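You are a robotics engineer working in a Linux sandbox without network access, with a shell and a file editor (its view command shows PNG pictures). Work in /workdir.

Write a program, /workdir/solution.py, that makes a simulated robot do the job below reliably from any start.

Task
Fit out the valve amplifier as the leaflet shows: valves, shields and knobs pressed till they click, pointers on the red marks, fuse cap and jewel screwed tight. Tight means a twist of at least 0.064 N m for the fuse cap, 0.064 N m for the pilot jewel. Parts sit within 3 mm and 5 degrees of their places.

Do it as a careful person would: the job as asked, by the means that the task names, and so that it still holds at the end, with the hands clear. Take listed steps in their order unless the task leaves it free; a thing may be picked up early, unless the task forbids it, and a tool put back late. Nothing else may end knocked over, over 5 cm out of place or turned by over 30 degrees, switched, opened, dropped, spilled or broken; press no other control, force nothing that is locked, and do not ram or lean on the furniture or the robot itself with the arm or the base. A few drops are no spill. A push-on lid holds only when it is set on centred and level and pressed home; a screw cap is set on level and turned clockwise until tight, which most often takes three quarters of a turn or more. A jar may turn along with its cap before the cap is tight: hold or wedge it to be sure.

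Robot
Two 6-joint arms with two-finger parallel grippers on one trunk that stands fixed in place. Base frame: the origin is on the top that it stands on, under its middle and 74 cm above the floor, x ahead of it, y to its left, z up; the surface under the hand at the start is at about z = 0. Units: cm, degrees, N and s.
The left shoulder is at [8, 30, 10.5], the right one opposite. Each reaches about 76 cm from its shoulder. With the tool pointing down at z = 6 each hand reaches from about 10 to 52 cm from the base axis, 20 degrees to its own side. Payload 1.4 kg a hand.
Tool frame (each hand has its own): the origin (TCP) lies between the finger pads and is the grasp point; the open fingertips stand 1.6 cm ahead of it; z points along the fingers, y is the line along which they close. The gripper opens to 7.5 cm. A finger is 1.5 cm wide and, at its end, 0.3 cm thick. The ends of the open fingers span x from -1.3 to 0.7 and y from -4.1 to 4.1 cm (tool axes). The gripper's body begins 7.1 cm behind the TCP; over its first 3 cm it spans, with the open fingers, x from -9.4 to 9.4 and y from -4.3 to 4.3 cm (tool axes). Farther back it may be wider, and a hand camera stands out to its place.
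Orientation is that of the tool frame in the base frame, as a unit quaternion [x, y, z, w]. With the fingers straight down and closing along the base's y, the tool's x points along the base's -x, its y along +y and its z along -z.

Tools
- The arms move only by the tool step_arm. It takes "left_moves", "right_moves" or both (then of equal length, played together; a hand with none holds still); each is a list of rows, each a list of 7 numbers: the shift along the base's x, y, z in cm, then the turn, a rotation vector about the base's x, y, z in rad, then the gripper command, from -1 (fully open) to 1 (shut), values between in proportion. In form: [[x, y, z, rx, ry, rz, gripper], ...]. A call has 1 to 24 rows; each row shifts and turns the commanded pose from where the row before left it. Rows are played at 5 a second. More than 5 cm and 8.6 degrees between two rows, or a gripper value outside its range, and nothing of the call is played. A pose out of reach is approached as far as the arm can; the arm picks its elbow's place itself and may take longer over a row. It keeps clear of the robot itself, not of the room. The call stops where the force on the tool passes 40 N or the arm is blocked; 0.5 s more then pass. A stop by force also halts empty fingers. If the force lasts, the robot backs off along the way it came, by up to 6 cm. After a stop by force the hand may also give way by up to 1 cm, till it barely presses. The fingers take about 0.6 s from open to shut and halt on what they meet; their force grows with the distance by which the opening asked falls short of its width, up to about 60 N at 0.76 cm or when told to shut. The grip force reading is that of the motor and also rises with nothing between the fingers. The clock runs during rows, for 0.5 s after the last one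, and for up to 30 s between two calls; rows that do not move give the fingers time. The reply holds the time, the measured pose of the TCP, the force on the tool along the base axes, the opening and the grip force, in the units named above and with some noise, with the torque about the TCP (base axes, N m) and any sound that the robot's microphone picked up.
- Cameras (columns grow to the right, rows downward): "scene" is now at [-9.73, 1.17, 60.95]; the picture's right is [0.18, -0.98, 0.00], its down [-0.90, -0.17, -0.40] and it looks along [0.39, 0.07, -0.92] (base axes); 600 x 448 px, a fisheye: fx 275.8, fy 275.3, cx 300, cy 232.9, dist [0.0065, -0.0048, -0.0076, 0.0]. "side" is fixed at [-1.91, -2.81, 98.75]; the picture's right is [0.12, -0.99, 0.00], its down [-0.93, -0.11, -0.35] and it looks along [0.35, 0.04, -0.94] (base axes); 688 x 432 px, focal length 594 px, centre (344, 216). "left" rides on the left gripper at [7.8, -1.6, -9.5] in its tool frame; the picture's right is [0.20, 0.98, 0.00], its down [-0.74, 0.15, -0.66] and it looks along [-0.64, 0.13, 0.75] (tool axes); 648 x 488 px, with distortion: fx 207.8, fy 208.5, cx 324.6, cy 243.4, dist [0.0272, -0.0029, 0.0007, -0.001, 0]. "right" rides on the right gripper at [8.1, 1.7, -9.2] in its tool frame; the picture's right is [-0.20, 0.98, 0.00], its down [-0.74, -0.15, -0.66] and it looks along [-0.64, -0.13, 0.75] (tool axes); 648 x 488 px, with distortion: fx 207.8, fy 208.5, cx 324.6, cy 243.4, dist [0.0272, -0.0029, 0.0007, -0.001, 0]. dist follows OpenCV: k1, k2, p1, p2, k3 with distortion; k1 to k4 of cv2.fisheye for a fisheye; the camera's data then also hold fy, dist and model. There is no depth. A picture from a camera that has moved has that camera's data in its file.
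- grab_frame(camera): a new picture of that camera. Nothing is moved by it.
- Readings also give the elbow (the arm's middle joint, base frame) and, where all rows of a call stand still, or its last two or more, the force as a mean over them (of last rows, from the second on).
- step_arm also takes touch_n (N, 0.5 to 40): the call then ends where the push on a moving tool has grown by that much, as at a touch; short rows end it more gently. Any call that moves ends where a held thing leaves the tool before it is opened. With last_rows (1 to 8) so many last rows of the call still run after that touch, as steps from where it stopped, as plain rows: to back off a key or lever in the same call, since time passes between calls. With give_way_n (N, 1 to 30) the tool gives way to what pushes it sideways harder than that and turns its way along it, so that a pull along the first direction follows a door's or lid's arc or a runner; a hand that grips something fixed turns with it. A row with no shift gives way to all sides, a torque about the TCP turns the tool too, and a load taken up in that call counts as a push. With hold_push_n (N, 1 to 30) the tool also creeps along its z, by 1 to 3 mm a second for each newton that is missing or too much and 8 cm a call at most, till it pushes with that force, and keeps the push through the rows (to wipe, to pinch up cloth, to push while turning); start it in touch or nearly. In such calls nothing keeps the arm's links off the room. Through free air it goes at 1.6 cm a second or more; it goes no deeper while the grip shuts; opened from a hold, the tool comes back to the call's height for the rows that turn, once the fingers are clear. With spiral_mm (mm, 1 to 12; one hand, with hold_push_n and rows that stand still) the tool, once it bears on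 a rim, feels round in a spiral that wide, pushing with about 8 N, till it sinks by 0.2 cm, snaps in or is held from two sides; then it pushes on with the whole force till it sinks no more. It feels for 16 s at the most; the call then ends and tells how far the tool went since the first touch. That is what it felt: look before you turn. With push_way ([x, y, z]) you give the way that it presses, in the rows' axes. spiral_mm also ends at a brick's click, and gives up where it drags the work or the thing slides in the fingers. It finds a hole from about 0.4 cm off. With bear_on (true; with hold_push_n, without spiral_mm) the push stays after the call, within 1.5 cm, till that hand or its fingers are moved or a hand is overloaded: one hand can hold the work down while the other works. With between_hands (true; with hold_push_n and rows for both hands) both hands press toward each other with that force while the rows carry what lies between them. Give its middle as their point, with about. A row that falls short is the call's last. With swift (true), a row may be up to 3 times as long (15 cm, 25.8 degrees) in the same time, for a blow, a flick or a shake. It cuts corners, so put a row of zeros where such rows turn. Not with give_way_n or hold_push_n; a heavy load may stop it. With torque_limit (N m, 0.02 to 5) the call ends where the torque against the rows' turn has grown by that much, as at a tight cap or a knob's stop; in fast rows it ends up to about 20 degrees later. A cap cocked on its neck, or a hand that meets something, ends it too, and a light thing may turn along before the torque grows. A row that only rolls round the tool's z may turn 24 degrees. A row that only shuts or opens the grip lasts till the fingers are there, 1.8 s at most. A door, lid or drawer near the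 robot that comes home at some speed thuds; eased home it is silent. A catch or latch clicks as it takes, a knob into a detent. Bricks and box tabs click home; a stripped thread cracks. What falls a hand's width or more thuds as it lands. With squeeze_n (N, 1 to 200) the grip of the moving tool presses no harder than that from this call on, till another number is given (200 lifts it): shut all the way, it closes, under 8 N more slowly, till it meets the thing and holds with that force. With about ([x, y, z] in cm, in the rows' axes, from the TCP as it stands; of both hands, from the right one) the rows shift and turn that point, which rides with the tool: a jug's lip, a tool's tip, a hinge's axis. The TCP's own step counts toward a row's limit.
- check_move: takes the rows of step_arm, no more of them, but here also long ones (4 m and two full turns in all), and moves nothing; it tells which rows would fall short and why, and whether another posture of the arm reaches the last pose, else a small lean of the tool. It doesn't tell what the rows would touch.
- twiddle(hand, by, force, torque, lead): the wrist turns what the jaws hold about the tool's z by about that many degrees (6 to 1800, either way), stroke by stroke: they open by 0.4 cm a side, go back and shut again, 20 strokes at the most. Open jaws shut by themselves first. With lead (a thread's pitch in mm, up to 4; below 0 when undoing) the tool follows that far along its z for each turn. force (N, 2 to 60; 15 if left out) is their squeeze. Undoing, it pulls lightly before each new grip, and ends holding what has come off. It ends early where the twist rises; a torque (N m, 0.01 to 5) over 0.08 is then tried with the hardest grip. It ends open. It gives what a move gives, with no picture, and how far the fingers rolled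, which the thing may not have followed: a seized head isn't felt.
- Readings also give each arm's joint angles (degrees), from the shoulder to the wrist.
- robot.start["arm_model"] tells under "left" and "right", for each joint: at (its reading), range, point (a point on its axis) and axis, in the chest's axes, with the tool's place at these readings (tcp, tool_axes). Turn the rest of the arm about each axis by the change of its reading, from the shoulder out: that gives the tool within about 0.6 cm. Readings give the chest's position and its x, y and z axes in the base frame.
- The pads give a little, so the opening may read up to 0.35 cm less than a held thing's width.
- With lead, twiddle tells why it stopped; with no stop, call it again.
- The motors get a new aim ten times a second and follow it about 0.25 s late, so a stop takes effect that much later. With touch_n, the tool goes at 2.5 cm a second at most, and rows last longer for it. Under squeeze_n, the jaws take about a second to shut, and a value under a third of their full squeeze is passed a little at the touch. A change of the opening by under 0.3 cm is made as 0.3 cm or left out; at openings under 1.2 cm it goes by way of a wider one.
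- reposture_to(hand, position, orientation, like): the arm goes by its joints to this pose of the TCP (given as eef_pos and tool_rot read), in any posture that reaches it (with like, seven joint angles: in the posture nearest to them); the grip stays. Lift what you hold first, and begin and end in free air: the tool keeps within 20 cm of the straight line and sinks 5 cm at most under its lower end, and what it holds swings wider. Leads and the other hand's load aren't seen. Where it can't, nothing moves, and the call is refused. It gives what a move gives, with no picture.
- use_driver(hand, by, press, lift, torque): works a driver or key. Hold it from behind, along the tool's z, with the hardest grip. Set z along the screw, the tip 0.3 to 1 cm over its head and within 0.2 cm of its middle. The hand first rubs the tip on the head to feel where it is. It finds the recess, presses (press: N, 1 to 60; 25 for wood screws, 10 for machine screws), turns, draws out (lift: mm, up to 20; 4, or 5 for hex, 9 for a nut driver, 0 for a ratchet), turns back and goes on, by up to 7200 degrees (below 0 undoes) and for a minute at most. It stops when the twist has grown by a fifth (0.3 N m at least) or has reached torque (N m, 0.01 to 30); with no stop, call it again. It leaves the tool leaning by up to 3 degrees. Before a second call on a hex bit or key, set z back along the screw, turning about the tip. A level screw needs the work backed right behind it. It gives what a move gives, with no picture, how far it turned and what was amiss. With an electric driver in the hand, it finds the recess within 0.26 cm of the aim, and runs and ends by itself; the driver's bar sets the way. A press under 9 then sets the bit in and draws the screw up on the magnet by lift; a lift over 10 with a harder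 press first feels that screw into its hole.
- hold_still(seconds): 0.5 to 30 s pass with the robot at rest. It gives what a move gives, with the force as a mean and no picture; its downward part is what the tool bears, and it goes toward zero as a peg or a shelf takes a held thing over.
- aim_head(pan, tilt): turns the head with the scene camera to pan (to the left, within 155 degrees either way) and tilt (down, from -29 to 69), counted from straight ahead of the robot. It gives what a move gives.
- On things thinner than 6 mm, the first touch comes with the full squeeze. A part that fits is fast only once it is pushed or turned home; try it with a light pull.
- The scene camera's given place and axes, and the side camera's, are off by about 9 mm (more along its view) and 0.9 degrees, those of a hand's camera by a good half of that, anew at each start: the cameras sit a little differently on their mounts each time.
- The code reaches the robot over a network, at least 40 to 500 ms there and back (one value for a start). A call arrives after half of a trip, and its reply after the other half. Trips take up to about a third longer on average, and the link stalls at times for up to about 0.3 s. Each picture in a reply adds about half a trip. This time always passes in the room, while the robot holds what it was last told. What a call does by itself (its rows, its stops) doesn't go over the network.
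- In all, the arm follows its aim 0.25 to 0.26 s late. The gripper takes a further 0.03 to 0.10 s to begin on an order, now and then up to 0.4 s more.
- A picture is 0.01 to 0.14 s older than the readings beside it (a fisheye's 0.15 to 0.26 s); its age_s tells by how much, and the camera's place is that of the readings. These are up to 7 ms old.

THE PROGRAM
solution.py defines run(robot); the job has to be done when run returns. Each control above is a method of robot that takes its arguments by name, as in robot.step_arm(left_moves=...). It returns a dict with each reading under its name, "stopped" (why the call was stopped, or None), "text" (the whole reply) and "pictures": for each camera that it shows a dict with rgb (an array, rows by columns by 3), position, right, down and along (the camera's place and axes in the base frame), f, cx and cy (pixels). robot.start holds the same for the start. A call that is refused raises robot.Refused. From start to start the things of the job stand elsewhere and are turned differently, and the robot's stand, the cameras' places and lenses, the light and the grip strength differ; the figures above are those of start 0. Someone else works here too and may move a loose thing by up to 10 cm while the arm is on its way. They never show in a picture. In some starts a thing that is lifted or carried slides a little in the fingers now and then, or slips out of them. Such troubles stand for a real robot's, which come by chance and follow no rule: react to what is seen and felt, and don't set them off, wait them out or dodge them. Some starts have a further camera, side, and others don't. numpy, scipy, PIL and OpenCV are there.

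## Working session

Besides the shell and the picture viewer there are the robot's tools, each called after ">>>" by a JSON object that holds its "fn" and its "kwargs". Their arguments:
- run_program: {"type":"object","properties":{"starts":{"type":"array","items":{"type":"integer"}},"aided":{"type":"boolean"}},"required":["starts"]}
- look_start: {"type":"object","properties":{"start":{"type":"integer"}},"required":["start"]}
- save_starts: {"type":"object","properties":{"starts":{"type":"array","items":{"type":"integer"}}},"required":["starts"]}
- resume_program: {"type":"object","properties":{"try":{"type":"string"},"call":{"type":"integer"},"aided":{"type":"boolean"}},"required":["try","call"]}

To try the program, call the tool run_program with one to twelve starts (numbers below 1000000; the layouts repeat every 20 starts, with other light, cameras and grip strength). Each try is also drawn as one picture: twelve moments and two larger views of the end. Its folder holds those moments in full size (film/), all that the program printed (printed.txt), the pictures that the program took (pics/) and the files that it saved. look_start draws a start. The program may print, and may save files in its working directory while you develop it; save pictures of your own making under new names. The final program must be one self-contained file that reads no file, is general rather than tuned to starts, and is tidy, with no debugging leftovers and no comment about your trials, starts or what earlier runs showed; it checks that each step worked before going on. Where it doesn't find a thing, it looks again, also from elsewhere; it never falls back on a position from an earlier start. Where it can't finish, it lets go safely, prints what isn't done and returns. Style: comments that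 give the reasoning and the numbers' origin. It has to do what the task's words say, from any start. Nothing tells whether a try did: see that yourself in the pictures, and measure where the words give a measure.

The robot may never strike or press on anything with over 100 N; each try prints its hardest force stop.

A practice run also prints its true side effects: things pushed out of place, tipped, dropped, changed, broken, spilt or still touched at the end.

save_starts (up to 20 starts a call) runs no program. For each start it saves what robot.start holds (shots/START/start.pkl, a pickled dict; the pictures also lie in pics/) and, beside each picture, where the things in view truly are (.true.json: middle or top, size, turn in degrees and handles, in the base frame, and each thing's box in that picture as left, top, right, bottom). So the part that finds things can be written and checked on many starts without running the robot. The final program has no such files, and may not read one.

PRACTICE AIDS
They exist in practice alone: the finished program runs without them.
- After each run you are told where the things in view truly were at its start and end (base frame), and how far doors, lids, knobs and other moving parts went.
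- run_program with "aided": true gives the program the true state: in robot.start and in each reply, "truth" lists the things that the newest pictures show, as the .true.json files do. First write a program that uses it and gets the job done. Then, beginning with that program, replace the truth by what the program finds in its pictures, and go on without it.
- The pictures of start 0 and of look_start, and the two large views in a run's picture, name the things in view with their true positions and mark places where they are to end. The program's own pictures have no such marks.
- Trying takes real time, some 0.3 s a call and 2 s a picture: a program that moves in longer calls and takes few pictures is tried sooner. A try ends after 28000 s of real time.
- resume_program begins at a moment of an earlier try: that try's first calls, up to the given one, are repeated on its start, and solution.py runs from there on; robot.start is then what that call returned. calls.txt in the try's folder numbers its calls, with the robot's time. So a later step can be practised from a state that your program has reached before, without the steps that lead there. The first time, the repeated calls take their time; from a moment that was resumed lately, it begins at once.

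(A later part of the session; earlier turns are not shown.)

```bash
cd /workdir; cat dev/p3_parts.py dev/p4_motion.py
```

```text
# ---------------------------------------------------------------------------------------------
# The parts, and finding them by their edges
# ---------------------------------------------------------------------------------------------

DARK, ANY, LIGHT = 1, 0, -1  # the shade inside an edge, which runs anticlockwise round that inside


def sides(shade, low, high):
    """Both outlines of a round piece from (radius, z) to (radius, z), as rows of an edge table.

    A row holds a point, the edge's direction there and its shade; x is toward the camera. From
    about eight radii away the outline lies 83 degrees round from the front.
    """
    low, high = np.array(low), np.array(high)
    count = max(3, round(np.linalg.norm(high - low) / 0.4))
    rows = []
    for share in (np.arange(count) + 0.5) / count:
        (radius, z), (outward, upward) = low + share * (high - low), unit(high - low)
        for way in (1, -1):
            out = yaw(83 * way)[:, 0]
            rows.append([*(radius * out + z * UP), *(way * (outward * out + upward * UP)), shade])
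    return rows


def arc(shade, radius, z, first=-70, last=70):
    """A piece of a ring, in degrees from the front."""
    count = max(6, round(np.radians(last - first) * radius / 0.3))
    turns = [yaw(angle) for angle in np.linspace(first, last, count)]
    return [[*(radius * axes[:, 0] + z * UP), *axes[:, 1], shade] for axes in turns]


def strip(shade, z, *corners, pitch=0.22):
    """Straight level edges from corner to corner; these turn with the part, not with the camera."""
    rows = []
    for first, second in itertools.pairwise(np.array(corners, float)):
        count = max(2, round(np.linalg.norm(second - first) / pitch))
        rows += [[*(first + (k + 0.5) / count * (second - first)), z, *unit(second - first), 0, shade]
                 for k in range(count)]
    return rows


class Shape:
    """The edges that a part shows, in its own frame: z up its axis from its lowest point."""

    def __init__(self, rings, dome=None, strips=()):
        self.rings, self.strips = np.reshape(rings, (-1, 7)), np.reshape(strips, (-1, 7))
        self.dome = dome  # (shade, radius, height, z of its widest ring)

    def edges(self, eyes):
        """Points, directions and shades as seen from each of the eyes (in the part's frame)."""
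        table = np.repeat(self.rings[None], len(eyes), 0)
        distance = np.hypot(eyes[:, :1], eyes[:, 1:2])
        if self.dome:
            shade, radius, height, z = self.dome
            rise = np.arctan2((eyes[:, 2:] - z) / height, distance / radius)
            back, up, angle = -radius * np.sin(rise), height * np.cos(rise), np.linspace(0.15, 2.99, 12)
            sin, cos = np.sin(angle), np.cos(angle)
            rows = np.broadcast_arrays(back * sin, radius * cos, z + up * sin,
                                       back * cos, -radius * sin, up * cos, shade)
            table = np.concatenate([table, np.stack(rows, -1)], 1)
        cos, sin = eyes[:, :1] / distance, eyes[:, 1:2] / distance
        for x, y in ((0, 1), (3, 4)):
            table[..., x], table[..., y] = (cos * table[..., x] - sin * table[..., y],
                                            sin * table[..., x] + cos * table[..., y])
        table = np.concatenate([table, np.repeat(self.strips[None], len(eyes), 0)], 1)
        return table[..., :3], table[..., 3:6], table[0, :, 6]

    def outline(self, view, frames, hide):
        """The edges of the part at several poses: points, pixels, outward normals, shades, and
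        whether each is in sight; hide(points, view) tells which aren't."""
        back = frames[:, :3, :3].transpose(0, 2, 1)
        eyes = ((view.frame[:3, 3] - frames[:, None, :3, 3]) @ frames[:, :3, :3])[:, 0]
        points, ways, shades = self.edges(eyes)
        points = points @ back + frames[:, None, :3, 3]
        pixels = view.pixels(points)
        along = unit(view.pixels(points + 0.01 * ways @ back) - pixels)
        return points, pixels, along[..., ::-1] * [-1, 1], shades, ~hide(points, view)

    def score(self, view, frames, hide, blur=0.7):
        """How well the picture's edges agree with each pose: 0 by chance, near 1 at best."""
        scores = []
        for first in range(0, len(frames), 2000):
            _, pixels, normals, shades, shown = self.outline(view, frames[first:first + 2000], hide)
            field = view.sample(pixels, view.edge_field(blur), cv2.INTER_LINEAR)
            agreement = edge_agreement(field, normals, shades) * shown * view.inside(pixels)
            scores.append(agreement.sum(1) / np.maximum(shown.sum(1), 12))
        return np.concatenate(scores)

    def fit(self, views, frame, expected, cover, hide):
        """The pose near `frame` that puts the edges on the pictures' edges.

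        `cover` is the covariance of the step (see nudged) from the `expected` pose.
        """
        offsets = np.arange(-12, 13) / 4
        for width in (1.6, 1.2, 0.9, 0.7, 0.7):
            normal = np.linalg.inv(cover)
            pull = normal @ step_between(frame, expected)
            for view in views:
                points, pixels, normals, shades, shown = self.outline(view, frame[None], hide)
                points, pixels, normals = points[0], pixels[0], normals[0]
                across = pixels[:, None] + offsets[:, None] * normals[:, None]
                profile = np.mean([view.sample(across + aside * normals[:, None, ::-1] * [-1, 1])
                                   for aside in (-1, 0, 1)], 0)
                rise = profile[:, 4:] - profile[:, :-4]
                rise = np.where(shades[:, None, None], np.maximum(rise * shades[:, None, None], 0), rise)
                strength = np.linalg.norm(rise, axis=-1)
                peaks = (strength[:, 1:-1] >= strength[:, :-2]) & (strength[:, 1:-1] > strength[:, 2:])
                appeal = peaks * np.sqrt(strength[:, 1:-1]) * np.exp(-0.5 * (offsets[3:-3] / width) ** 2)
                miss = offsets[3:-3][appeal.argmax(1)]
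                field = view.sample((pixels + miss[:, None] * normals)[None], view.edge_field(0.7))[0]
                weight = np.clip(edge_agreement(field, normals, shades), 0, 1) * peaks.any(1)
                # Neighbours share their errors, so a point counts as good to 0.7 pixels only.
                weight *= shown[0] * view.inside(pixels, 4) / (1 + (miss / width) ** 2) ** 2 / 0.7 ** 2
                moved = [carry(nudged(frame, step) @ inverse(frame), points) for step in 1e-4 * np.eye(6)]
                slope = ((view.pixels(moved) - pixels) * normals).sum(-1).T / 1e-4
                normal = normal + slope.T @ (weight[:, None] * slope)
                pull = pull + slope.T @ (weight * miss)
            frame = nudged(frame, np.linalg.solve(normal, pull))
        return frame


def edge_agreement(field, normals, shades):
    across = (field * normals).sum(-1)
    fitting = np.where(across * shades >= 0, across ** 2, 0)
    return fitting - ((field ** 2).sum(-1) - across ** 2)


def finger_flare(z):
    """The x of a finger's edge away from the camera; the other edge is straight, at x = 0.75."""
    return np.interp(-z, [-1.6, 0, 2, 5.3], [-0.6, -2.1, -4.2, -9.4])


def behind_fingers(points, eye, tool, width):
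    """Which points a finger hides from the eye, with 1.5 mm to spare."""
    points, eye = carry(inverse(tool), points), carry(inverse(tool), eye)
    hidden = np.zeros(points.shape[:-1], bool)
    for y in (width / 2 + np.array([0.15, 0.5])) * [[1], [-1]]:
        for face in y:
            share = (face - points[..., 1]) / (eye[1] - points[..., 1] + 1e-9)
            x, _, z = np.moveaxis(points + share[..., None] * (eye - points), -1, 0)
            hidden |= (share > 0) & (share < 1) & (z < 1.75) & (x < 0.9) & (x > finger_flare(z) - 0.15)
    return hidden


def below(z):
    return lambda points, view: points[..., 2] < z


def upright(points, degrees=0):
    """Poses at an array of points."""
    frames = np.tile(pose(np.zeros(3), yaw(degrees)), (points.size // 3, 1, 1))
    frames[:, :3, 3] = points.reshape(-1, 3)
    return frames


def octal_shape(base, length):
    """A big valve: dark base, light mica disc, glass, and the dark mirror under its top."""
    return Shape(sides(DARK, (1.57, 1.2), (1.64, base)) + arc(DARK, 1.55, 1.12) + arc(ANY, 1.34, base + 0.62)
                 + sides(ANY, (1.5, base + 0.5), (1.5, length - 1.3)) + arc(ANY, 1.32, length - 1.46),
                 dome=(ANY, 1.38, 0.8, length - 1.15))


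@dataclasses.dataclass(eq=False)
class Kind:
    """A kind of part. Heights count from its foot, or for the foot itself from the panel."""

    name: str
    shape: Shape
    radius: float
    length: float
    width: float    # the jaws' opening when they hold it
    squeeze: float  # N
    tips: float     # how high the fingertips end on it
    ahead: float    # how far ahead of the TCP the pads take it
    rim: float      # the foot's height where it first meets its seat,
    rest: float     # where it stays without a push,
    home: float     # and where it ends
    racked: bool = False

    def grip(self, tilt):
        """The tool's pose on the part, whose x is the way that the hand heads."""
        axes = pointing(tilt, 0)
        over_tips = -axes[2, 2] * (1.6 - self.ahead) + 0.6 * abs(axes[2, 0])
        return pose(UP * (self.tips + over_tips) - axes[:, 2] * self.ahead, axes)

    def opening(self):
        return round(self.width + (0.9 if self is KNOB else 1.7), 1)

    def hull(self):
        ring = [self.radius * yaw(angle)[:, 0] for angle in range(0, 360, 60)]
        return np.vstack([ring + UP * z for z in np.linspace(0, self.length, 4)])


RECTIFIER = Kind("rectifier valve", octal_shape(3.5, 7.8), 1.65, 7.8, 3.0, 45, 3.75, 0, 1.2, 1.0, 0.08, True)
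POWER = Kind("power valve", octal_shape(3.0, 9.2), 1.65, 9.2, 3.0, 45, 3.6, 0, 1.2, 1.0, 0.08, True)
PREAMP = Kind("preamp valve", Shape(
    sides(ANY, (1.04, 1.0), (1.04, 4.2)) + sides(DARK, (0.6, 1.5), (0.6, 3.3))
    + arc(ANY, 0.85, 3.82) + arc(ANY, 0.86, 1.26), dome=(ANY, 0.9, 0.7, 4.15)),
    1.05, 5.3, 2.0, 45, 2.2, 0.2, 0.8, 0.8, 0.13, True)
SHIELD = Kind("valve shield", Shape(
    sides(ANY, (1.5, 0.1), (1.5, 5.6)) + arc(ANY, 1.5, 0) + arc(ANY, 1.4, 5.8, 105, 255)
    + arc(ANY, 1.42, 5.78) + arc(DARK, 0.45, 5.85, 0, 320)),
    1.5, 5.85, 2.9, 45, 2.8, 0, 5.3, 0.7, 0)
FUSE = Kind("fuse", Shape(
    sides(ANY, (0.3, 0.1), (0.3, 1.7)) + sides(ANY, (0.3, 1.8), (0.3, 2.5)) + sides(ANY, (0.3, 2.5), (0.3, 3.1))
    + arc(ANY, 0.28, 0) + arc(ANY, 0.28, 3.2, 105, 255) + arc(ANY, 0.28, 3.2)),
    0.3, 3.2, 0.55, 15, 2.15, 1.1, 1.7, 0, 0, True)
CAP = Kind("fuse cap", Shape(
    sides(DARK, (1.03, 0.05), (1.03, 2.5)) + arc(DARK, 1.03, 0) + arc(ANY, 0.95, 2.68, 105, 255) + arc(ANY, 0.9, 2.7)),
    1.05, 2.7, 2.0, 20, 1.1, 0.8, 3.2, 1.13, 0.9)
JEWEL = Kind("pilot jewel", Shape(
    arc(ANY, 0.86, 1.12, -85, 85) + arc(ANY, 1.0, 0) + sides(ANY, (1.0, 0.1), (1.0, 1.0)), dome=(ANY, 0.86, 0.72, 1.12)),
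    1.05, 1.9, 2.0, 20, 0.15, 1.1, 1.4, 0.5, 0.3)
KNOB = Kind("pointer knob", Shape(
    sides(DARK, (1.14, 0.05), (1.12, 1.0)) + arc(DARK, 1.14, 0),
    strips=strip(LIGHT, 2.2, (0.3, -0.11), (1.85, -0.11)) + strip(LIGHT, 2.2, (1.85, 0.11), (0.3, 0.11))
    + strip(ANY, 2.17, (1.8, 0.15), (0.6, 0.46), (-0.95, 0.46), (-0.95, -0.46), (0.6, -0.46), (1.8, -0.15))),
    1.15, 2.2, 0.9, 55, 1.2, 1.2, 1.33, 1.1, 0.3)

# From the head: the light panel, the transformers' feet on it, and the foot of the dark front.
CHASSIS = Shape([], strips=(
    strip(LIGHT, 0, (2, 16), (-8.5, 16), (-8.5, -16), (2, -16), pitch=1) + strip(LIGHT, 0, (8.5, -8.5), (8.5, 8.5), pitch=1)
    + strip(DARK, 0, (2.3, 14.8), (2.3, 9.2), pitch=1) + strip(DARK, 0, (2.3, -9.2), (2.3, -14.8), pitch=1)
    + strip(DARK, MAT_Z, (-8.5, 16), (-8.5, -16), pitch=1.5)))


@dataclasses.dataclass(eq=False)
class Part:
    kind: Kind
    frame: np.ndarray  # of its foot, where it was last seen standing


# ---------------------------------------------------------------------------------------------
# Moving a hand
# ---------------------------------------------------------------------------------------------

WIDE_OPEN = 7.5
STIFFNESS = np.array([80, 80, 80, 10, 10, 10.0])  # N m/rad: force reading against joint lag


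@functools.cache
def hand_points(width):
    """Points on the fingers, the palm and the camera, in the tool frame."""
    points = []
    for z in (1.6, 0.8, 0, -1, -2, -3, -4.3, -5.3, -7):
        thick = np.interp(-z, [-1.6, 0, 7], [0.3, 0.45, 2.0])
        for x in np.linspace(0.75, finger_flare(z), 3 + int(-finger_flare(z) / 1.3)):
            points += [[x, side * (width / 2 + out), z] for side in (-1, 1) for out in (0, thick)]
    points += [[x, y, z] for x in (-9.4, -6, -3, 0, 3.5) for y in (-5, -2.5, 0, 2.5, 5) for z in (-7.1, -11)]
    points += [[x, y, z] for x, z in ((7.8, -8.3), (6, -10), (10, -10.5)) for y in (-3.2, 0, 3.2)]
    return np.array(points)


class Obstacles:
    """What a hand must keep clear of, in the chassis frame: fixed blocks and upright posts."""

    # (middle x, middle y, half length, half width, top): the body, the two transformers, and the
    # leaflet with the shelves behind.
    BLOCKS = np.array([[0, 0, 8.5, 16, 0], [5.3, 12, 3.1, 2.9, 5.2], [5.3, -12, 3.1, 2.9, 5.2],
                       [26, 0, 10, 60, 8]])

    def __init__(self):
        self.posts = {}  # (x, y, radius, top) of each loose part and each seat

    def table(self, skip):
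        return np.reshape([post for key, post in self.posts.items() if key not in skip], (-1, 4))

    def gap(self, points, skip=()):
        """The least distance from the points to anything; below 0 where one is inside."""
        points, posts = points[:, None], self.table(skip)
        aside = np.hstack([(np.abs(points[..., :2] - self.BLOCKS[:, :2]) - self.BLOCKS[:, 2:4]).max(-1),
                           np.linalg.norm(points[..., :2] - posts[:, :2], axis=-1) - posts[:, 2]])
        above = points[..., 2] - np.r_[self.BLOCKS[:, 4], posts[:, 3]]
        inside = np.minimum(np.maximum(aside, above), 0)
        return (np.hypot(np.maximum(aside, 0), np.maximum(above, 0)) + inside).min()

    def hide(self, points, eye, skip=()):
        """Which points a post or a transformer hides from the eye."""
        hidden = np.zeros(points.shape[:-1], bool)
        ray = eye - points
        run = np.linalg.norm(ray[..., :2], axis=-1)
        for x, y, radius, top in [*self.table(skip), *self.BLOCKS[1:3, [0, 1, 2, 4]]]:
            to_post = [x, y] - points[..., :2]
            along = (to_post * ray[..., :2]).sum(-1) / run
            half_chord = radius ** 2 - (to_post ** 2).sum(-1) + along ** 2
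            entry = np.maximum(along - np.sqrt(np.abs(half_chord)), 0)
            hidden |= (half_chord > 0) & (along > 0) & (points[..., 2] + ray[..., 2] * entry / run < top)
        return hidden


class Hand:
    """One arm. Goals are true poses of the tool in the chassis frame; `command` and `read` are in
    the base frame, as the motors count."""

    def __init__(self, robot, side, calibration, obstacles):
        self.robot, self.side, self.calibration, self.obstacles = robot, side, calibration, obstacles
        self.sign = 1 if side == "left" else -1
        self.arm = calibration.arms[side]
        self.other = None
        self.opening = WIDE_OPEN
        self.part, self.held = None, None  # what the jaws hold, and its pose in the tool frame
        self.lead = np.zeros(6)  # degrees by which the joints are sent past their goal
        self.keep_off = 6.5  # cm from its own foot's axis; nearer, the robot holds the hand back
        self.sounds = []
        self.note(robot.start)
        self.command = self.read

    def note(self, reply):
        side = self.side
        self.read = pose(reply[side + "_eef_pos"], Rotation.from_quat(reply[side + "_tool_rot"]).as_matrix())
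        coarse = np.array(reply[side + "_joint angles"])[Arm.JOINTS]
        fine = self.arm.solve(self.read, coarse)
        self.joints = coarse if fine is None else fine
        self.force = np.array(reply[side + "_contact_force"])
        self.moment = np.array(reply[side + "_moment"])
        self.width = reply[side + "_gripper_width"]
        self.sounds += re.findall(r"heard: (.*)", reply["text"])
        self.stopped = reply["stopped"] or ("out of reach" if "out of reach" in reply["text"] else None)

    def true(self):
        return self.calibration.tool(self.side, self.read, self.joints)

    def joints_for(self, goal, near=None):
        """The joint readings at which the tool truly is at the goal, or None."""
        read, joints = self.calibration.chassis() @ goal, self.joints if near is None else near
        for _ in range(3):
            joints = self.arm.solve(read, joints)
            if joints is None:
                return None
            read = read @ inverse(self.calibration.tool(self.side, read, joints)) @ goal
        return self.arm.solve(read, joints)

    def outward(self, place):
        """The heading from the arm's foot to a place."""
        way = place - carry(inverse(self.calibration.chassis()), self.arm.foot)
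        return np.degrees(np.arctan2(way[1], way[0]))

    def need_joints(self, goal):
        joints = self.joints_for(goal)
        if self.arm.room(joints) < 0:
            raise Failed(f"the {self.side} arm can't reach {goal[:3, 3].round(1)}")
        return joints

    def look(self):
        picture = self.robot.grab_frame(camera=self.side)["pictures"][self.side]
        view = self.calibration.place(View(picture), self.side, self.joints)
        self.read = view.given @ inverse(self.calibration.seats[self.side])
        view.fingers = [(hand.true(), hand.width) for hand in (self, self.other)]
        return view

    def play(self, poses, **options):
        """Commands the poses one a row. True if all were played as asked."""
        grip = float(np.clip(1 - 2 * self.opening / WIDE_OPEN, -1, 1))
        rows, before = [], self.command
        for after in poses:
            step = step_between(before, after)
            count = int(max(np.linalg.norm(step[:3]) / 4.5, np.linalg.norm(step[3:]) / 0.14)) + 1
            rows += [[*map(float, step / count), grip]] * count
            before = after
        for first in range(0, len(rows), 24):
            reply = self.robot.step_arm(**{self.side + "_moves": rows[first:first + 24]}, **options)
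            self.other.note(reply)
            self.note(reply)
            if self.stopped:
                self.command = self.read  # the robot then counts on from where the tool is
                return False
        self.command = before
        return True

    def play_joints(self, path, **options):
        low, high = self.arm.low + 0.3, self.arm.high - 0.3
        poses = [self.arm.forward(np.clip(joints + self.lead, low, high)) for joints in path]
        return self.play(poses, **options)

    def move(self, path):
        if not self.play_joints(path):
            self.keep_off += 0.5 * (self.stopped == "out of reach")
            raise Failed(f"the {self.side} arm was stopped: {self.stopped}")

    def grip(self, opening, squeeze=None):
        self.opening = opening
        self.play([self.command] * 3, **({} if squeeze is None else {"squeeze_n": squeeze}))

    def slide(self, goal, pace=0.6):
        """A straight move at `pace` cm a row."""
        start = self.arm.forward(self.arm.solve(self.command, self.joints) - self.lead)
        step = step_between(start, self.arm.forward(self.need_joints(goal)))
        count = int(max(np.linalg.norm(step[:3]), 20 * np.linalg.norm(step[3:])) / pace) + 1
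        path = [self.joints]
        for share in np.linspace(0, 1, count + 1)[1:]:
            joints = self.arm.solve(nudged(start, step * share), path[-1])
            path.append(path[-1] if joints is None else joints)
        self.move(path[1:] + path[-1:])

    def settle(self, goal, within, tries=4):
        """Comes to rest at the goal in free air, `within` so many cm sideways, ready to go on down.

        Friction holds each joint about half a degree (3 mm at the tool) behind its command, and
        it sticks on small corrections. So the joints back off by more than twice that and come in
        again the way that they will go on, led by what was missing the time before.
        """
        wanted = self.need_joints(goal)
        way = wanted - self.need_joints(raised(goal, 1.2))
        back = np.where(way < 0, -1, 1) * np.maximum(np.abs(way), 1.8)
        tip = self.arm.forward(wanted) @ (np.eye(4) if self.held is None else self.held)
        for _ in range(tries):
            self.move(wanted - np.outer([1, 1, 0.7, 0.4, 0.15, 0, 0], back))
            lag = wanted - self.joints
            miss = self.arm.jacobian(wanted, tip[:3, 3])[:3] @ np.radians(lag)
            if np.linalg.norm(miss * [1, 1, 0.5]) < within:
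                break
            self.lead = np.clip(self.lead + 0.8 * lag, -2.5, 2.5)
        else:
            self.lead -= 0.8 * lag  # a lead that wasn't played would jerk the next move

    def press(self, goal, forces):
        """Keeps the tool at the goal while the held part is pressed down, one force (N) a row.

        The wrist is eight times softer than the arm, so a command straight below would fold it
        and push sideways; each joint is led by just the torque that it has to bear.
        """
        joints = self.need_joints(goal)
        tip = (self.arm.forward(joints) @ self.held)[:3, 3]
        per_newton = np.degrees(self.arm.jacobian(joints, tip)[:3].T @ -UP / 100 / STIFFNESS)
        return self.play_joints(joints + np.outer(forces, per_newton))

    def outline(self, joints):
        """Balls (x, y, z, radius) round the forearm, the wrist and the hand, against the other arm."""
        tool, points, _ = self.arm.chain(joints)
        balls = [[*p, 4.5] for p in np.linspace(points[2], points[3], 5)] + [[*points[4], 5], [*points[5], 5]]
        hand = ((0, 0, -8.5, 6.5), (-6, 0, -7.5, 5.5), (8, 0, -10, 3.5), (-1.5, 0, -3, 5), (0, 0, 0, 4))
        return np.array(balls + [[*carry(tool, ball[:3]), ball[3]] for ball in hand])

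    def apart(self, joints, others=None):
        """The gap to the other arm, where it is or at the joint angles `others`."""
        mine = self.outline(joints)
        theirs = self.other.outline(self.other.joints if others is None else others)
        return (np.linalg.norm(mine[:, None, :3] - theirs[:, :3], axis=-1) - mine[:, 3:] - theirs[:, 3]).min()

    def gap(self, points, skip=()):
        """The least distance from points of this hand to the obstacles and to its own foot."""
        from_foot = carry(self.calibration.chassis(), points) - self.arm.foot * [1, 1, 0]
        from_foot[:, 2] = np.maximum(from_foot[:, 2] - 10.5, 0)  # up to the shoulder
        return min(self.obstacles.gap(points, skip), np.linalg.norm(from_foot, axis=1).min() - self.keep_off)

    def clearance(self, joints, skip=()):
        """The gap round the hand and its load on a journey; the racks' top counts as the floor."""
        tool = self.calibration.tool(self.side, self.arm.forward(joints), joints)
        points = carry(tool, hand_points(round(max(self.width, self.opening), 1)))
        if self.part:
            points = np.vstack([points, carry(tool @ self.held, self.part.kind.hull())])
        return min(self.gap(points, skip), points[:, 2].min() - RACK_Z)

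    def path_through(self, stations):
        """Rows of joint angles through the stations, about 1.8 cm or 6 degrees apart."""
        path = []
        for first, second in itertools.pairwise(stations):
            step = step_between(self.arm.forward(first), self.arm.forward(second))
            count = int(max(np.linalg.norm(step[:3]) / 1.8, np.abs(second - first).max() / 6)) + 1
            path += list(np.linspace(first, second, count + 1)[1:]) + [second]
        return path

    def lifted(self, joints, height, back):
        """Joints for the tool higher up and nearer; it leans forward as far as the wrist needs."""
        tool = self.arm.forward(joints)
        out = (tool[:3, 3] - self.arm.foot) * [1, 1, 0]
        outward = unit(out)
        back = min(back, np.linalg.norm(out) - 22)  # any nearer, the camera meets the shoulder
        for lean in np.radians([0, 8, 16, 24, 32, 45]):
            step = np.r_[UP * height - outward * back, np.cross(outward, UP) * lean]
            found = self.arm.solve(nudged(tool, step), joints)
            if self.arm.room(found) > 1.5:
                return found
        return None

    def way_to(self, end, skip):
        """The lowest arch to these joints that keeps 1.5 cm clear, or as much as its ends do."""
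        start = self.joints
        ends = [(self.arm.forward(joints)[:3, 3], self.clearance(joints, skip)) for joints in (start, end)]
        apart = min(2.0, self.apart(start), self.apart(end))

        def shortfall(joints):
            place = self.arm.forward(joints)[:3, 3]
            wanted = min([1.5] + [0.8 * gap + 0.1 * np.linalg.norm(place - at) for at, gap in ends])
            return max(wanted - self.clearance(joints, skip), apart - self.apart(joints) - 0.5)

        best, best_path = 0.5, None
        lowest = min(at[2] for at, _ in ends)
        for over, back in [(None, 0), *itertools.product((2, 4, 6, 9, 12, 16, 20), (0, 4, 9))]:
            stations = [start, end]
            if over:
                stations[1:1] = [self.lifted(joints, max(lowest + over - at[2], 1), back)
                                 for joints, (at, _) in zip((start, end), ends)]
            if any(joints is None for joints in stations):
                continue
            path, worst = self.path_through(stations), 0
            for joints in path:
                worst = max(worst, shortfall(joints))
                if worst >= best:
                    break
            if worst < best:
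                best, best_path = worst, path
            if best <= 0:
                break
        return best_path

    def travel(self, goal, skip=(), make_room=True):
        """Goes to the goal through free air; the other hand steps back if it is in the way."""
        end = self.need_joints(goal)
        path = self.way_to(end, skip) if self.apart(end) > 2 or not make_room else None
        if path is None and make_room:
            self.other.step_back()
            path = self.way_to(end, skip)
        if path is None:
            raise Failed(f"the {self.side} arm has no clear way to {goal[:3, 3].round(1)}")
        self.move(path)

    def aimed(self, place, tilt, heading):
        """A pose for the left hand, mirrored for the right, tilted more if the wrist needs it."""
        for more in (0, 8, 16, 24, 32):
            goal = pose(np.multiply(place, [1, self.sign, 1]), pointing(tilt + more, self.sign * heading))
            if self.arm.room(self.joints_for(goal)) > 3:
                break
        return goal

    def step_back(self):
        self.travel(self.aimed([-1, 26, 9], 25, 0), make_room=False)
```

```bash
cd /workdir; cat dev/p5_job.py
```

```text
# ---------------------------------------------------------------------------------------------
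# The job
# ---------------------------------------------------------------------------------------------

FUSE_HOLDER, PILOT = (-2.2, 12.2), (-2.2, -12.2)
OCTALS, NOVALS, SHAFTS = ([(x, y) for y in ROWS_Y] for x in (4.8, -0.4, -5.3))
# The leaflet's steps in their order. The red marks lie toward +x from the shafts.
STEPS = ([(RECTIFIER, OCTALS[0])] + [(POWER, seat) for seat in OCTALS[1:]]
         + [(kind, seat) for kind in (PREAMP, SHIELD) for seat in NOVALS]
         + [(FUSE, FUSE_HOLDER), (CAP, FUSE_HOLDER), (JEWEL, PILOT)] + [(KNOB, seat) for seat in SHAFTS])
# Radius and height of what stands on the bare panel.
FITTINGS = {FUSE_HOLDER: (1.05, 1.7), PILOT: (1.05, 1.4), **dict.fromkeys(OCTALS, (1.8, 1.2)),
            **dict.fromkeys(NOVALS, (1.25, 0.8)), **dict.fromkeys(SHAFTS, (0.5, 1.35))}


def heading_of(frame):
    return np.degrees(np.arctan2(frame[1, 0], frame[0, 0]))


def standing(place, z, heading):
    return pose([place[0], place[1], z], yaw(heading))


class Job:
    def __init__(self, robot):
        self.robot, start = robot, robot.start
        arms, seats = {}, {}
        for side in ("left", "right"):
            tool = pose(start[side + "_eef_pos"], Rotation.from_quat(start[side + "_tool_rot"]).as_matrix())
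            arms[side], seats[side] = Arm(start, side), inverse(tool) @ View(start["pictures"][side]).given
        self.calibration, self.obstacles = Calibration(arms, seats), Obstacles()
        self.obstacles.posts = {seat: (*seat, *size) for seat, size in FITTINGS.items()}
        self.hands = [Hand(robot, side, self.calibration, self.obstacles) for side in arms]
        self.hands[0].other, self.hands[1].other = self.hands[::-1]
        self.loose = []  # the parts that have been found and aren't fitted yet
        self.spots = []  # where parts stood on the bare mat: known to be level ground

    # ----- getting to know the bench -----

    def find_chassis(self):
        """Roughly, by the head camera: anywhere that both arms can work on it."""
        grid = level_grid((18, 46), (-18, 18), PANEL_HEIGHT, 2)
        frames = np.vstack([upright(grid, degrees) for degrees in range(-15, 16, 3)])
        for pan, tilt in ((0, 60), (15, 50), (-15, 50)):
            self.robot.aim_head(pan=pan, tilt=tilt)
            view = View(self.robot.grab_frame(camera="scene")["pictures"]["scene"])
            scores = CHASSIS.score(view, frames, below(-np.inf), 1.5)
            if scores.max() > 0.65:  # the leaflet and the table's edges reach about 0.55
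                found = frames[scores.argmax()]
                return self.calibration.set_chassis(*found[:2, 3], heading_of(found), 2.0)
        raise Failed("the amplifier isn't in sight")

    def calibrate(self, hand):
        """Looks at the panel from postures like those of the work."""
        views = []
        for place, tilt, heading in (([-2, 9, 9.5], 15, 0), ([-2, 4, 8], 10, -60), ([-2, 4, 8], 10, 35),
                                     ([-5, 2, 7], 28, -25), ([-1, 2, 6], 15, -20)):
            lift = 0 if any(view.marks for view in views) else 9.5 - place[2]
            hand.travel(hand.aimed(np.add(place, UP * lift), tilt, heading))
            views.append(hand.look())
        if sum(view.marks > 10 for view in views) < 3:
            raise Failed(f"the {hand.side} camera can't read the panel")
        self.calibration.learn_fingertips(hand.side, views)

    def survey(self, hand):
        """Finds the loose parts on this hand's side of the chassis."""
        views = []
        for place, heading in (([-2, 19, 8], 25), ([-1, 27, 7.5], 0), ([-1, 34, 8], -25)):
            hand.travel(hand.aimed(place, 35, heading))
            views.append(hand.look())
        self.obstacles.posts.pop(hand.side, None)
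        for part in [part for part in self.loose if part.frame[1, 3] * hand.sign > 16]:
            self.forget(part)
        for part in find_parts(views, hand.sign):
            self.loose.append(part)
            self.mark(part, part.kind, part.frame)

    def mark(self, key, kind, frame):
        radius = 1.95 if kind is KNOB else kind.radius  # out to the pointer's tip
        self.obstacles.posts[key] = (*frame[:2, 3], radius, frame[2, 3] + kind.length)

    def forget(self, part):
        self.loose.remove(part)
        self.obstacles.posts.pop(part, None)

    def prepare(self):
        for hand in self.hands:  # straight up first: the fingers may begin between the valves
            hand.move(hand.path_through([hand.joints, hand.lifted(hand.joints, 2, 0), hand.lifted(hand.joints, 5, 0)]))
            self.obstacles.posts[hand.side] = (0, 30 * hand.sign, 18, 4.6)  # until the survey
        self.find_chassis()
        for hand in self.hands:
            self.calibrate(hand)
            self.survey(hand)

    # ----- choosing postures -----

    def jaw_gap(self, hand, kind, tools, ground, skip):
        """The gap round the open jaws at these poses; the ground under the part doesn't count."""
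        points = np.vstack([carry(tool, hand_points(kind.opening())) for tool in tools])
        points[:, 2] = np.maximum(points[:, 2], ground + 1.2)
        return hand.gap(points, skip)

    def best_heading(self, hand, kind, held, foot, heights, skip, headings=None):
        """A merit and the heading at which the hand best brings a part's foot to these heights.

        A centimetre of gap round the open jaws counts as much as 30 degrees of room in the joints.
        """
        outward = hand.outward(foot)
        options = []
        for heading in outward + np.arange(-70, 71, 10) if headings is None else headings:
            tools = [standing(foot, z, heading) @ inverse(held) for z in heights]
            gap = self.jaw_gap(hand, kind, tools, min(heights), skip)
            if gap > 0.3:
                options.append((min(gap, 1.2) - abs(wrap(heading - outward)) / 150, heading, tools))
        best = (-np.inf, None)
        for merit, heading, tools in sorted(options, key=lambda option: -option[0]):
            if merit + 0.5 <= best[0]:
                break
            room = min(hand.arm.room(hand.joints_for(tool)) for tool in tools)
            if room > 3 and merit + min(room, 15) / 30 > best[0]:
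                best = (merit + min(room, 15) / 30, heading)
        return best

    def heading_to_take(self, hand, part, tilt):
        kind, foot = part.kind, part.frame[:3, 3]
        headings = [heading_of(part.frame)] if kind is KNOB else None  # a knob is taken by its bar
        return self.best_heading(hand, kind, inverse(kind.grip(tilt)), foot, foot[2] + np.array([0, 3]), [part], headings)

    def heading_to_set(self, hand, kind, held, seat):
        heights = (kind.home, kind.rim + 1.5)
        return self.best_heading(hand, kind, held, [*seat, 0], heights, [seat], [0] if kind is KNOB else None)

    def spot_to_park(self, hand, part, held):
        """A merit, and a pose to set the part down at from where a fresh grip can take it."""
        kind, best = part.kind, (-np.inf, None)
        for spot in [np.array([-6.5, y, 0]) for y in (-12.5, -9.5, 9.5, 12.5)] + self.spots:
            if self.obstacles.gap(spot + kind.hull() + UP * 2, [part]) > 1.5:
                heights = spot[2] + np.array([0, 2])
                again, heading = self.best_heading(hand, kind, inverse(kind.grip(25)), spot, heights, [part])
                if again > best[0]:
                    merit = min(again, self.best_heading(hand, kind, held, spot, heights, [part], [heading])[0])
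                    best = max(best, (merit, standing(spot, spot[2], heading)), key=lambda option: option[0])
        return best

    def plan(self, part, seat):
        """The hand and the tilt that serve best both to take the part and to fit it, else to
        take it and to park it where it is easier to get at."""
        kind, best = part.kind, (-np.inf, None)
        hands = [hand for hand in self.hands if part.frame[1, 3] * hand.sign > -16]
        for parking, tilts in ((False, range(0, 50, 5)), (True, range(-20, 30, 10))):
            for hand, tilt in itertools.product(hands, tilts):
                held, toll = inverse(kind.grip(tilt)), abs(tilt) / 80  # a steep grip is the surer one
                merit = self.heading_to_take(hand, part, tilt)[0]
                if merit - toll > best[0]:
                    onward = self.spot_to_park(hand, part, held) if parking else self.heading_to_set(hand, kind, held, seat)
                    best = max(best, (min(merit, onward[0]) - toll, (hand, tilt)), key=lambda option: option[0])
            if best[1]:
                return best[1]
        raise Failed(f"no hand can get at the {kind.name}")

    def screwing_arc(self, hand, kind, seat):
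        """The least tilt that leaves the hand a stroke of 60 degrees or more, and its headings."""
        headings = hand.outward([*seat, 0]) + np.arange(75, -76, -7.5)  # clockwise
        for tilt in (10, 15, 20, 25, 30, 35):
            tools = [standing(seat, kind.home, heading) @ kind.grip(tilt) for heading in headings]
            free = [self.jaw_gap(hand, kind, [tool], 0, [seat]) > 0.8 and hand.arm.room(hand.joints_for(tool)) > 4
                    for tool in tools]
            arcs = [headings[first:first + 9] for first in range(len(headings) - 8) if all(free[first:first + 9])]
            if arcs:
                return tilt, arcs[len(arcs) // 2]
        raise Failed(f"there is no room to turn the {kind.name}")

    # ----- seeing a part from close by -----

    def hiding(self, floor, skip):
        def hide(points, view):
            eye = view.frame[:3, 3]
            hidden = (points[..., 2] < floor) | self.obstacles.hide(points, eye, skip)
            for tool, width in view.fingers:
                hidden |= behind_fingers(points, eye, tool, width)
            return hidden
        return hide

    def sight(self, views, kind, expected, reach, hide):
        """The pose of a part standing within `reach` cm of the expected one, and its score."""
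        x, y, z = expected[:3, 3]
        grid = level_grid((x - reach, x + reach), (y - reach, y + reach), z, 10)
        turns = heading_of(expected) + (np.arange(-18, 19, 6) if kind is KNOB else np.zeros(1))
        frames = np.vstack([upright(grid, degrees) for degrees in turns])
        found = frames[sum(kind.shape.score(view, frames, hide, 1.0) for view in views).argmax()]
        cover = np.diag([0.4, 0.4, 0.25, 0.01, 0.01, 0.1 if kind is KNOB else 0.001]) ** 2
        found = kind.shape.fit(views, found, found, cover, hide)
        score = np.mean([kind.shape.score(view, found[None], hide)[0] for view in views])
        return standing(found[:2, 3], found[2, 3], heading_of(found)), score

    def watch(self, holder, tools, seat):
        """Brings the other hand's camera to where it sees the held part best from the side.

        Its own fingers point 40 degrees past the part, so that they hide neither it nor the print.
        """
        watcher, frame = holder.other, tools[0] @ holder.held
        target, shape = frame[:3, 3], holder.part.kind.shape
        own_way = unit((target - (tools[0] @ self.calibration.seat(holder.side))[:3, 3]) * [1, 1, 0])
        options = []
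        for bearing, distance, height in itertools.product(range(20, 111, 15), (19, 23, 27), (11, 14, 17)):
            way = yaw(-watcher.sign * bearing)[:, 0]
            eye = target * [1, 1, 0] - way * distance + UP * height
            points = carry(frame, shape.edges(carry(inverse(frame), [eye]))[0][0])
            hidden = self.obstacles.hide(points, eye, [seat]) | behind_fingers(points, eye, tools[0], holder.width)
            merit = 1 - hidden.mean() + 0.5 * abs(np.cross(way, own_way)[2]) - np.hypot(distance, height) / 50
            axes = pointing(30, -watcher.sign * (bearing - 40))
            options.append((merit, pose(eye - axes @ self.calibration.seat(watcher.side)[:3, 3], axes)))
        watcher.opening = 1.5
        holder_joints = [holder.joints] + [holder.need_joints(tool) for tool in tools]
        for _, goal in sorted(options, key=lambda option: -option[0]):
            if watcher.gap(carry(goal, hand_points(1.5))) > 2:
                joints = watcher.joints_for(goal)
                if watcher.arm.room(joints) > 3 and min(watcher.apart(joints, others) for others in holder_joints) > 3:
                    path = watcher.way_to(joints, ())
                    if path:
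                        return watcher.move(path)
        raise Failed(f"the {watcher.side} hand finds no place to watch from")

    def measure(self, hand, seat, floor=0.0, search=False):
        """Where the held part truly is, by both cameras; corrects the pose that the hand holds it in.

        The pads fix it across the jaws; along them it may have slid, or swung about the pads.
        """
        kind, views = hand.part.kind, [hand.other.look(), hand.look()]
        tool, hide = hand.true(), self.hiding(floor, [seat])
        found = expected = tool @ hand.held
        pads = carry(tool, [0, 0, kind.ahead])
        forward, across = expected[:3, 0], tool[:3, 1]
        slopes = np.array([[*forward, 0, 0, 0], [*expected[:3, 2], 0, 0, 0],
                           [*np.cross(across, expected[:3, 3] - pads), *across]])
        if search:
            slips = itertools.product(np.arange(-0.75, 0.8, 0.15), np.arange(-1.5, 0.8, 0.15), np.arange(-0.3, 0.31, 0.06))
            slips = np.array(list(slips))
            frames = np.array([nudged(expected, step) for step in slips @ slopes])
            scores = sum(kind.shape.score(view, frames, hide, 1.0) for view in views)
            found = frames[(scores - 0.1 * np.linalg.norm(slips * [1, 1, 4], axis=1)).argmax()]
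        cover = slopes.T @ np.diag([0.3, 0.3, 0.04]) ** 2 @ slopes + np.diag([0.12] * 3 + [0.012] * 3) ** 2
        found = kind.shape.fit(views, found, found, cover, hide)
        self.debug("measure", views, kind, found, hide, expected)
        hand.held = inverse(tool) @ found
        return found

    def debug(self, *args):
        pass

    # ----- handling -----

    def take(self, kind, seat):
        """Picks up a part of this kind; gives the hand that holds it."""
        for _ in range(6):
            parts = [part for part in self.loose if part.kind is kind]
            if not parts:
                self.search_for(kind)
                continue
            part = min(parts, key=lambda part: abs(part.frame[1, 3]))  # the inner ones are in the way of the others
            hand, tilt = self.plan(part, seat)
            heading = self.heading_to_take(hand, part, tilt)[1]
            if self.grasp(hand, part, tilt, heading):
                return hand
        raise Failed(f"the {kind.name} couldn't be picked up")

    def search_for(self, kind):
        for hand in self.hands:
            self.survey(hand)
            if any(part.kind is kind for part in self.loose):
                return
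        raise Failed(f"no {kind.name} is in sight")

    def grasp(self, hand, part, tilt, heading):
        """Looks at the part from just above it, takes it and lifts it. False if it isn't there."""
        kind = part.kind
        hide = self.hiding(RACK_Z if kind.racked else -np.inf, [part])

        def tool(rise):
            own = heading_of(part.frame) if kind is KNOB else heading
            return standing(part.frame[:2, 3], part.frame[2, 3] + rise, own) @ kind.grip(tilt)

        over = kind.length - kind.tips
        hand.opening = kind.opening()
        hand.travel(tool(over + 2.2))
        for rise, reach in ((over + 0.6, 1.5), (0, 0.6)):
            views = [hand.look()]
            found, score = self.sight(views, kind, part.frame, reach, hide)
            self.debug("sight", views, kind, found, hide, part.frame)
            if score < 0.3:
                self.survey(hand)
                return False
            part.frame = found
            self.mark(part, kind, found)
            if rise:
                hand.settle(tool(rise), 0.12, tries=3)
        hand.slide(tool(0))
        hand.grip(0, kind.squeeze)
        if abs(hand.width - kind.width) > 0.35:
            hand.grip(kind.opening())
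            hand.slide(tool(over + 1.5))
            return False
        hand.held = inverse(hand.true()) @ standing(part.frame[:2, 3], part.frame[2, 3], heading_of(tool(0) @ inverse(kind.grip(tilt))))
        hand.held[1, 3] = 0
        hand.part = part
        self.debug("grasped", [hand.look()], kind, hand.true() @ hand.held, hide, part.frame)
        self.forget(part)
        if not kind.racked and part.frame[2, 3] < RACK_Z:
            self.spots.append(part.frame[:3, 3])
        hand.slide(tool(3))
        return True

    def let_go(self, hand, key):
        """Opens the jaws and lifts them off the part, which then counts as standing there."""
        kind, tool = hand.part.kind, hand.true()
        frame = tool @ hand.held
        self.mark(key, kind, frame)
        hand.grip(kind.opening())
        hand.part = hand.held = None
        hand.slide(raised(tool, kind.length - kind.tips + 1.2))
        return frame

    def park(self, hand):
        part = hand.part
        spot = self.spot_to_park(hand, part, hand.held)[1]
        if spot is None:
            raise Failed(f"there is no room to set the {part.kind.name} down")
        hand.travel(raised(spot, 3) @ inverse(hand.held))
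        hand.settle(raised(spot, 0.8) @ inverse(hand.held), 0.2, tries=2)
        hand.slide(raised(spot, -0.5) @ inverse(hand.held), 0.3)  # deep enough for the heights' errors
        self.let_go(hand, part)
        part.frame = spot
        self.loose.append(part)
        self.mark(part, part.kind, spot)

    def set_on(self, hand, seat, heading):
        """Lowers the held part into its seat as far as it goes without a push; gives its height."""
        kind = hand.part.kind

        def tool(z):
            return standing(seat, z, heading) @ inverse(hand.held)

        hand.travel(tool(kind.rim + 1.8))
        self.watch(hand, [tool(kind.rim + 0.3), tool(kind.rest)], seat)
        self.measure(hand, seat, search=True)
        for _ in range(4):
            for _ in range(4):
                hand.settle(tool(kind.rim + 0.25), 0.06, tries=3)
                if np.linalg.norm(self.measure(hand, seat)[:2, 3] - seat) < 0.1:
                    break
            hand.slide(tool(kind.rest - 0.6), 0.4)
            foot = self.measure(hand, seat, FITTINGS[seat][1] * (kind.radius < FITTINGS[seat][0]))[:3, 3]
            if np.linalg.norm(foot[:2] - seat) < 0.22 and foot[2] < kind.rest + 0.3:
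                return foot[2]
            hand.slide(tool(kind.rim + 1.2))
        raise Failed(f"the {kind.name} doesn't go into its seat")

    def press_home(self, hand, seat, heading):
        """Pushes harder step by step until the click, short of the robot's own stop at 40 N."""
        def tool():
            return standing(seat, (hand.true() @ hand.held)[2, 3], heading) @ inverse(hand.held)

        hand.sounds.clear()
        for newtons in range(8, 39, 3):
            pressed = hand.press(tool(), [newtons - 1.5, newtons])
            self.debug("press", hand, newtons, seat)
            if hand.sounds or not pressed:
                break
        hand.press(tool(), np.linspace(newtons * pressed, 0, 4)[1:])
        return bool(hand.sounds)

    def check(self, hand, kind, seat):
        """Looks at a fitted part with both cameras; gives its pose."""
        views = [hand.other.look(), hand.look()]
        hide = self.hiding(FITTINGS[seat][1] * (kind.radius < FITTINGS[seat][0]), [seat])
        found, score = self.sight(views, kind, standing(seat, kind.home, 0), 0.3, hide)
        self.debug("check", views, kind, found, hide, standing(seat, kind.home, 0))
        return found

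    def fit(self, kind, seat):
        for _ in range(3):
            hand = self.take(kind, seat)
            heading = self.heading_to_set(hand, kind, hand.held, seat)[1]
            if heading is not None:
                break
            self.park(hand)
        else:
            raise Failed(f"the {kind.name} can't be brought to its seat")
        self.set_on(hand, seat, heading)
        if kind not in (FUSE, CAP, JEWEL):
            self.press_home(hand, seat, heading)
        self.let_go(hand, seat)
        self.check(hand, kind, seat)
        if kind in (CAP, JEWEL):
            self.tighten(kind, seat)
```

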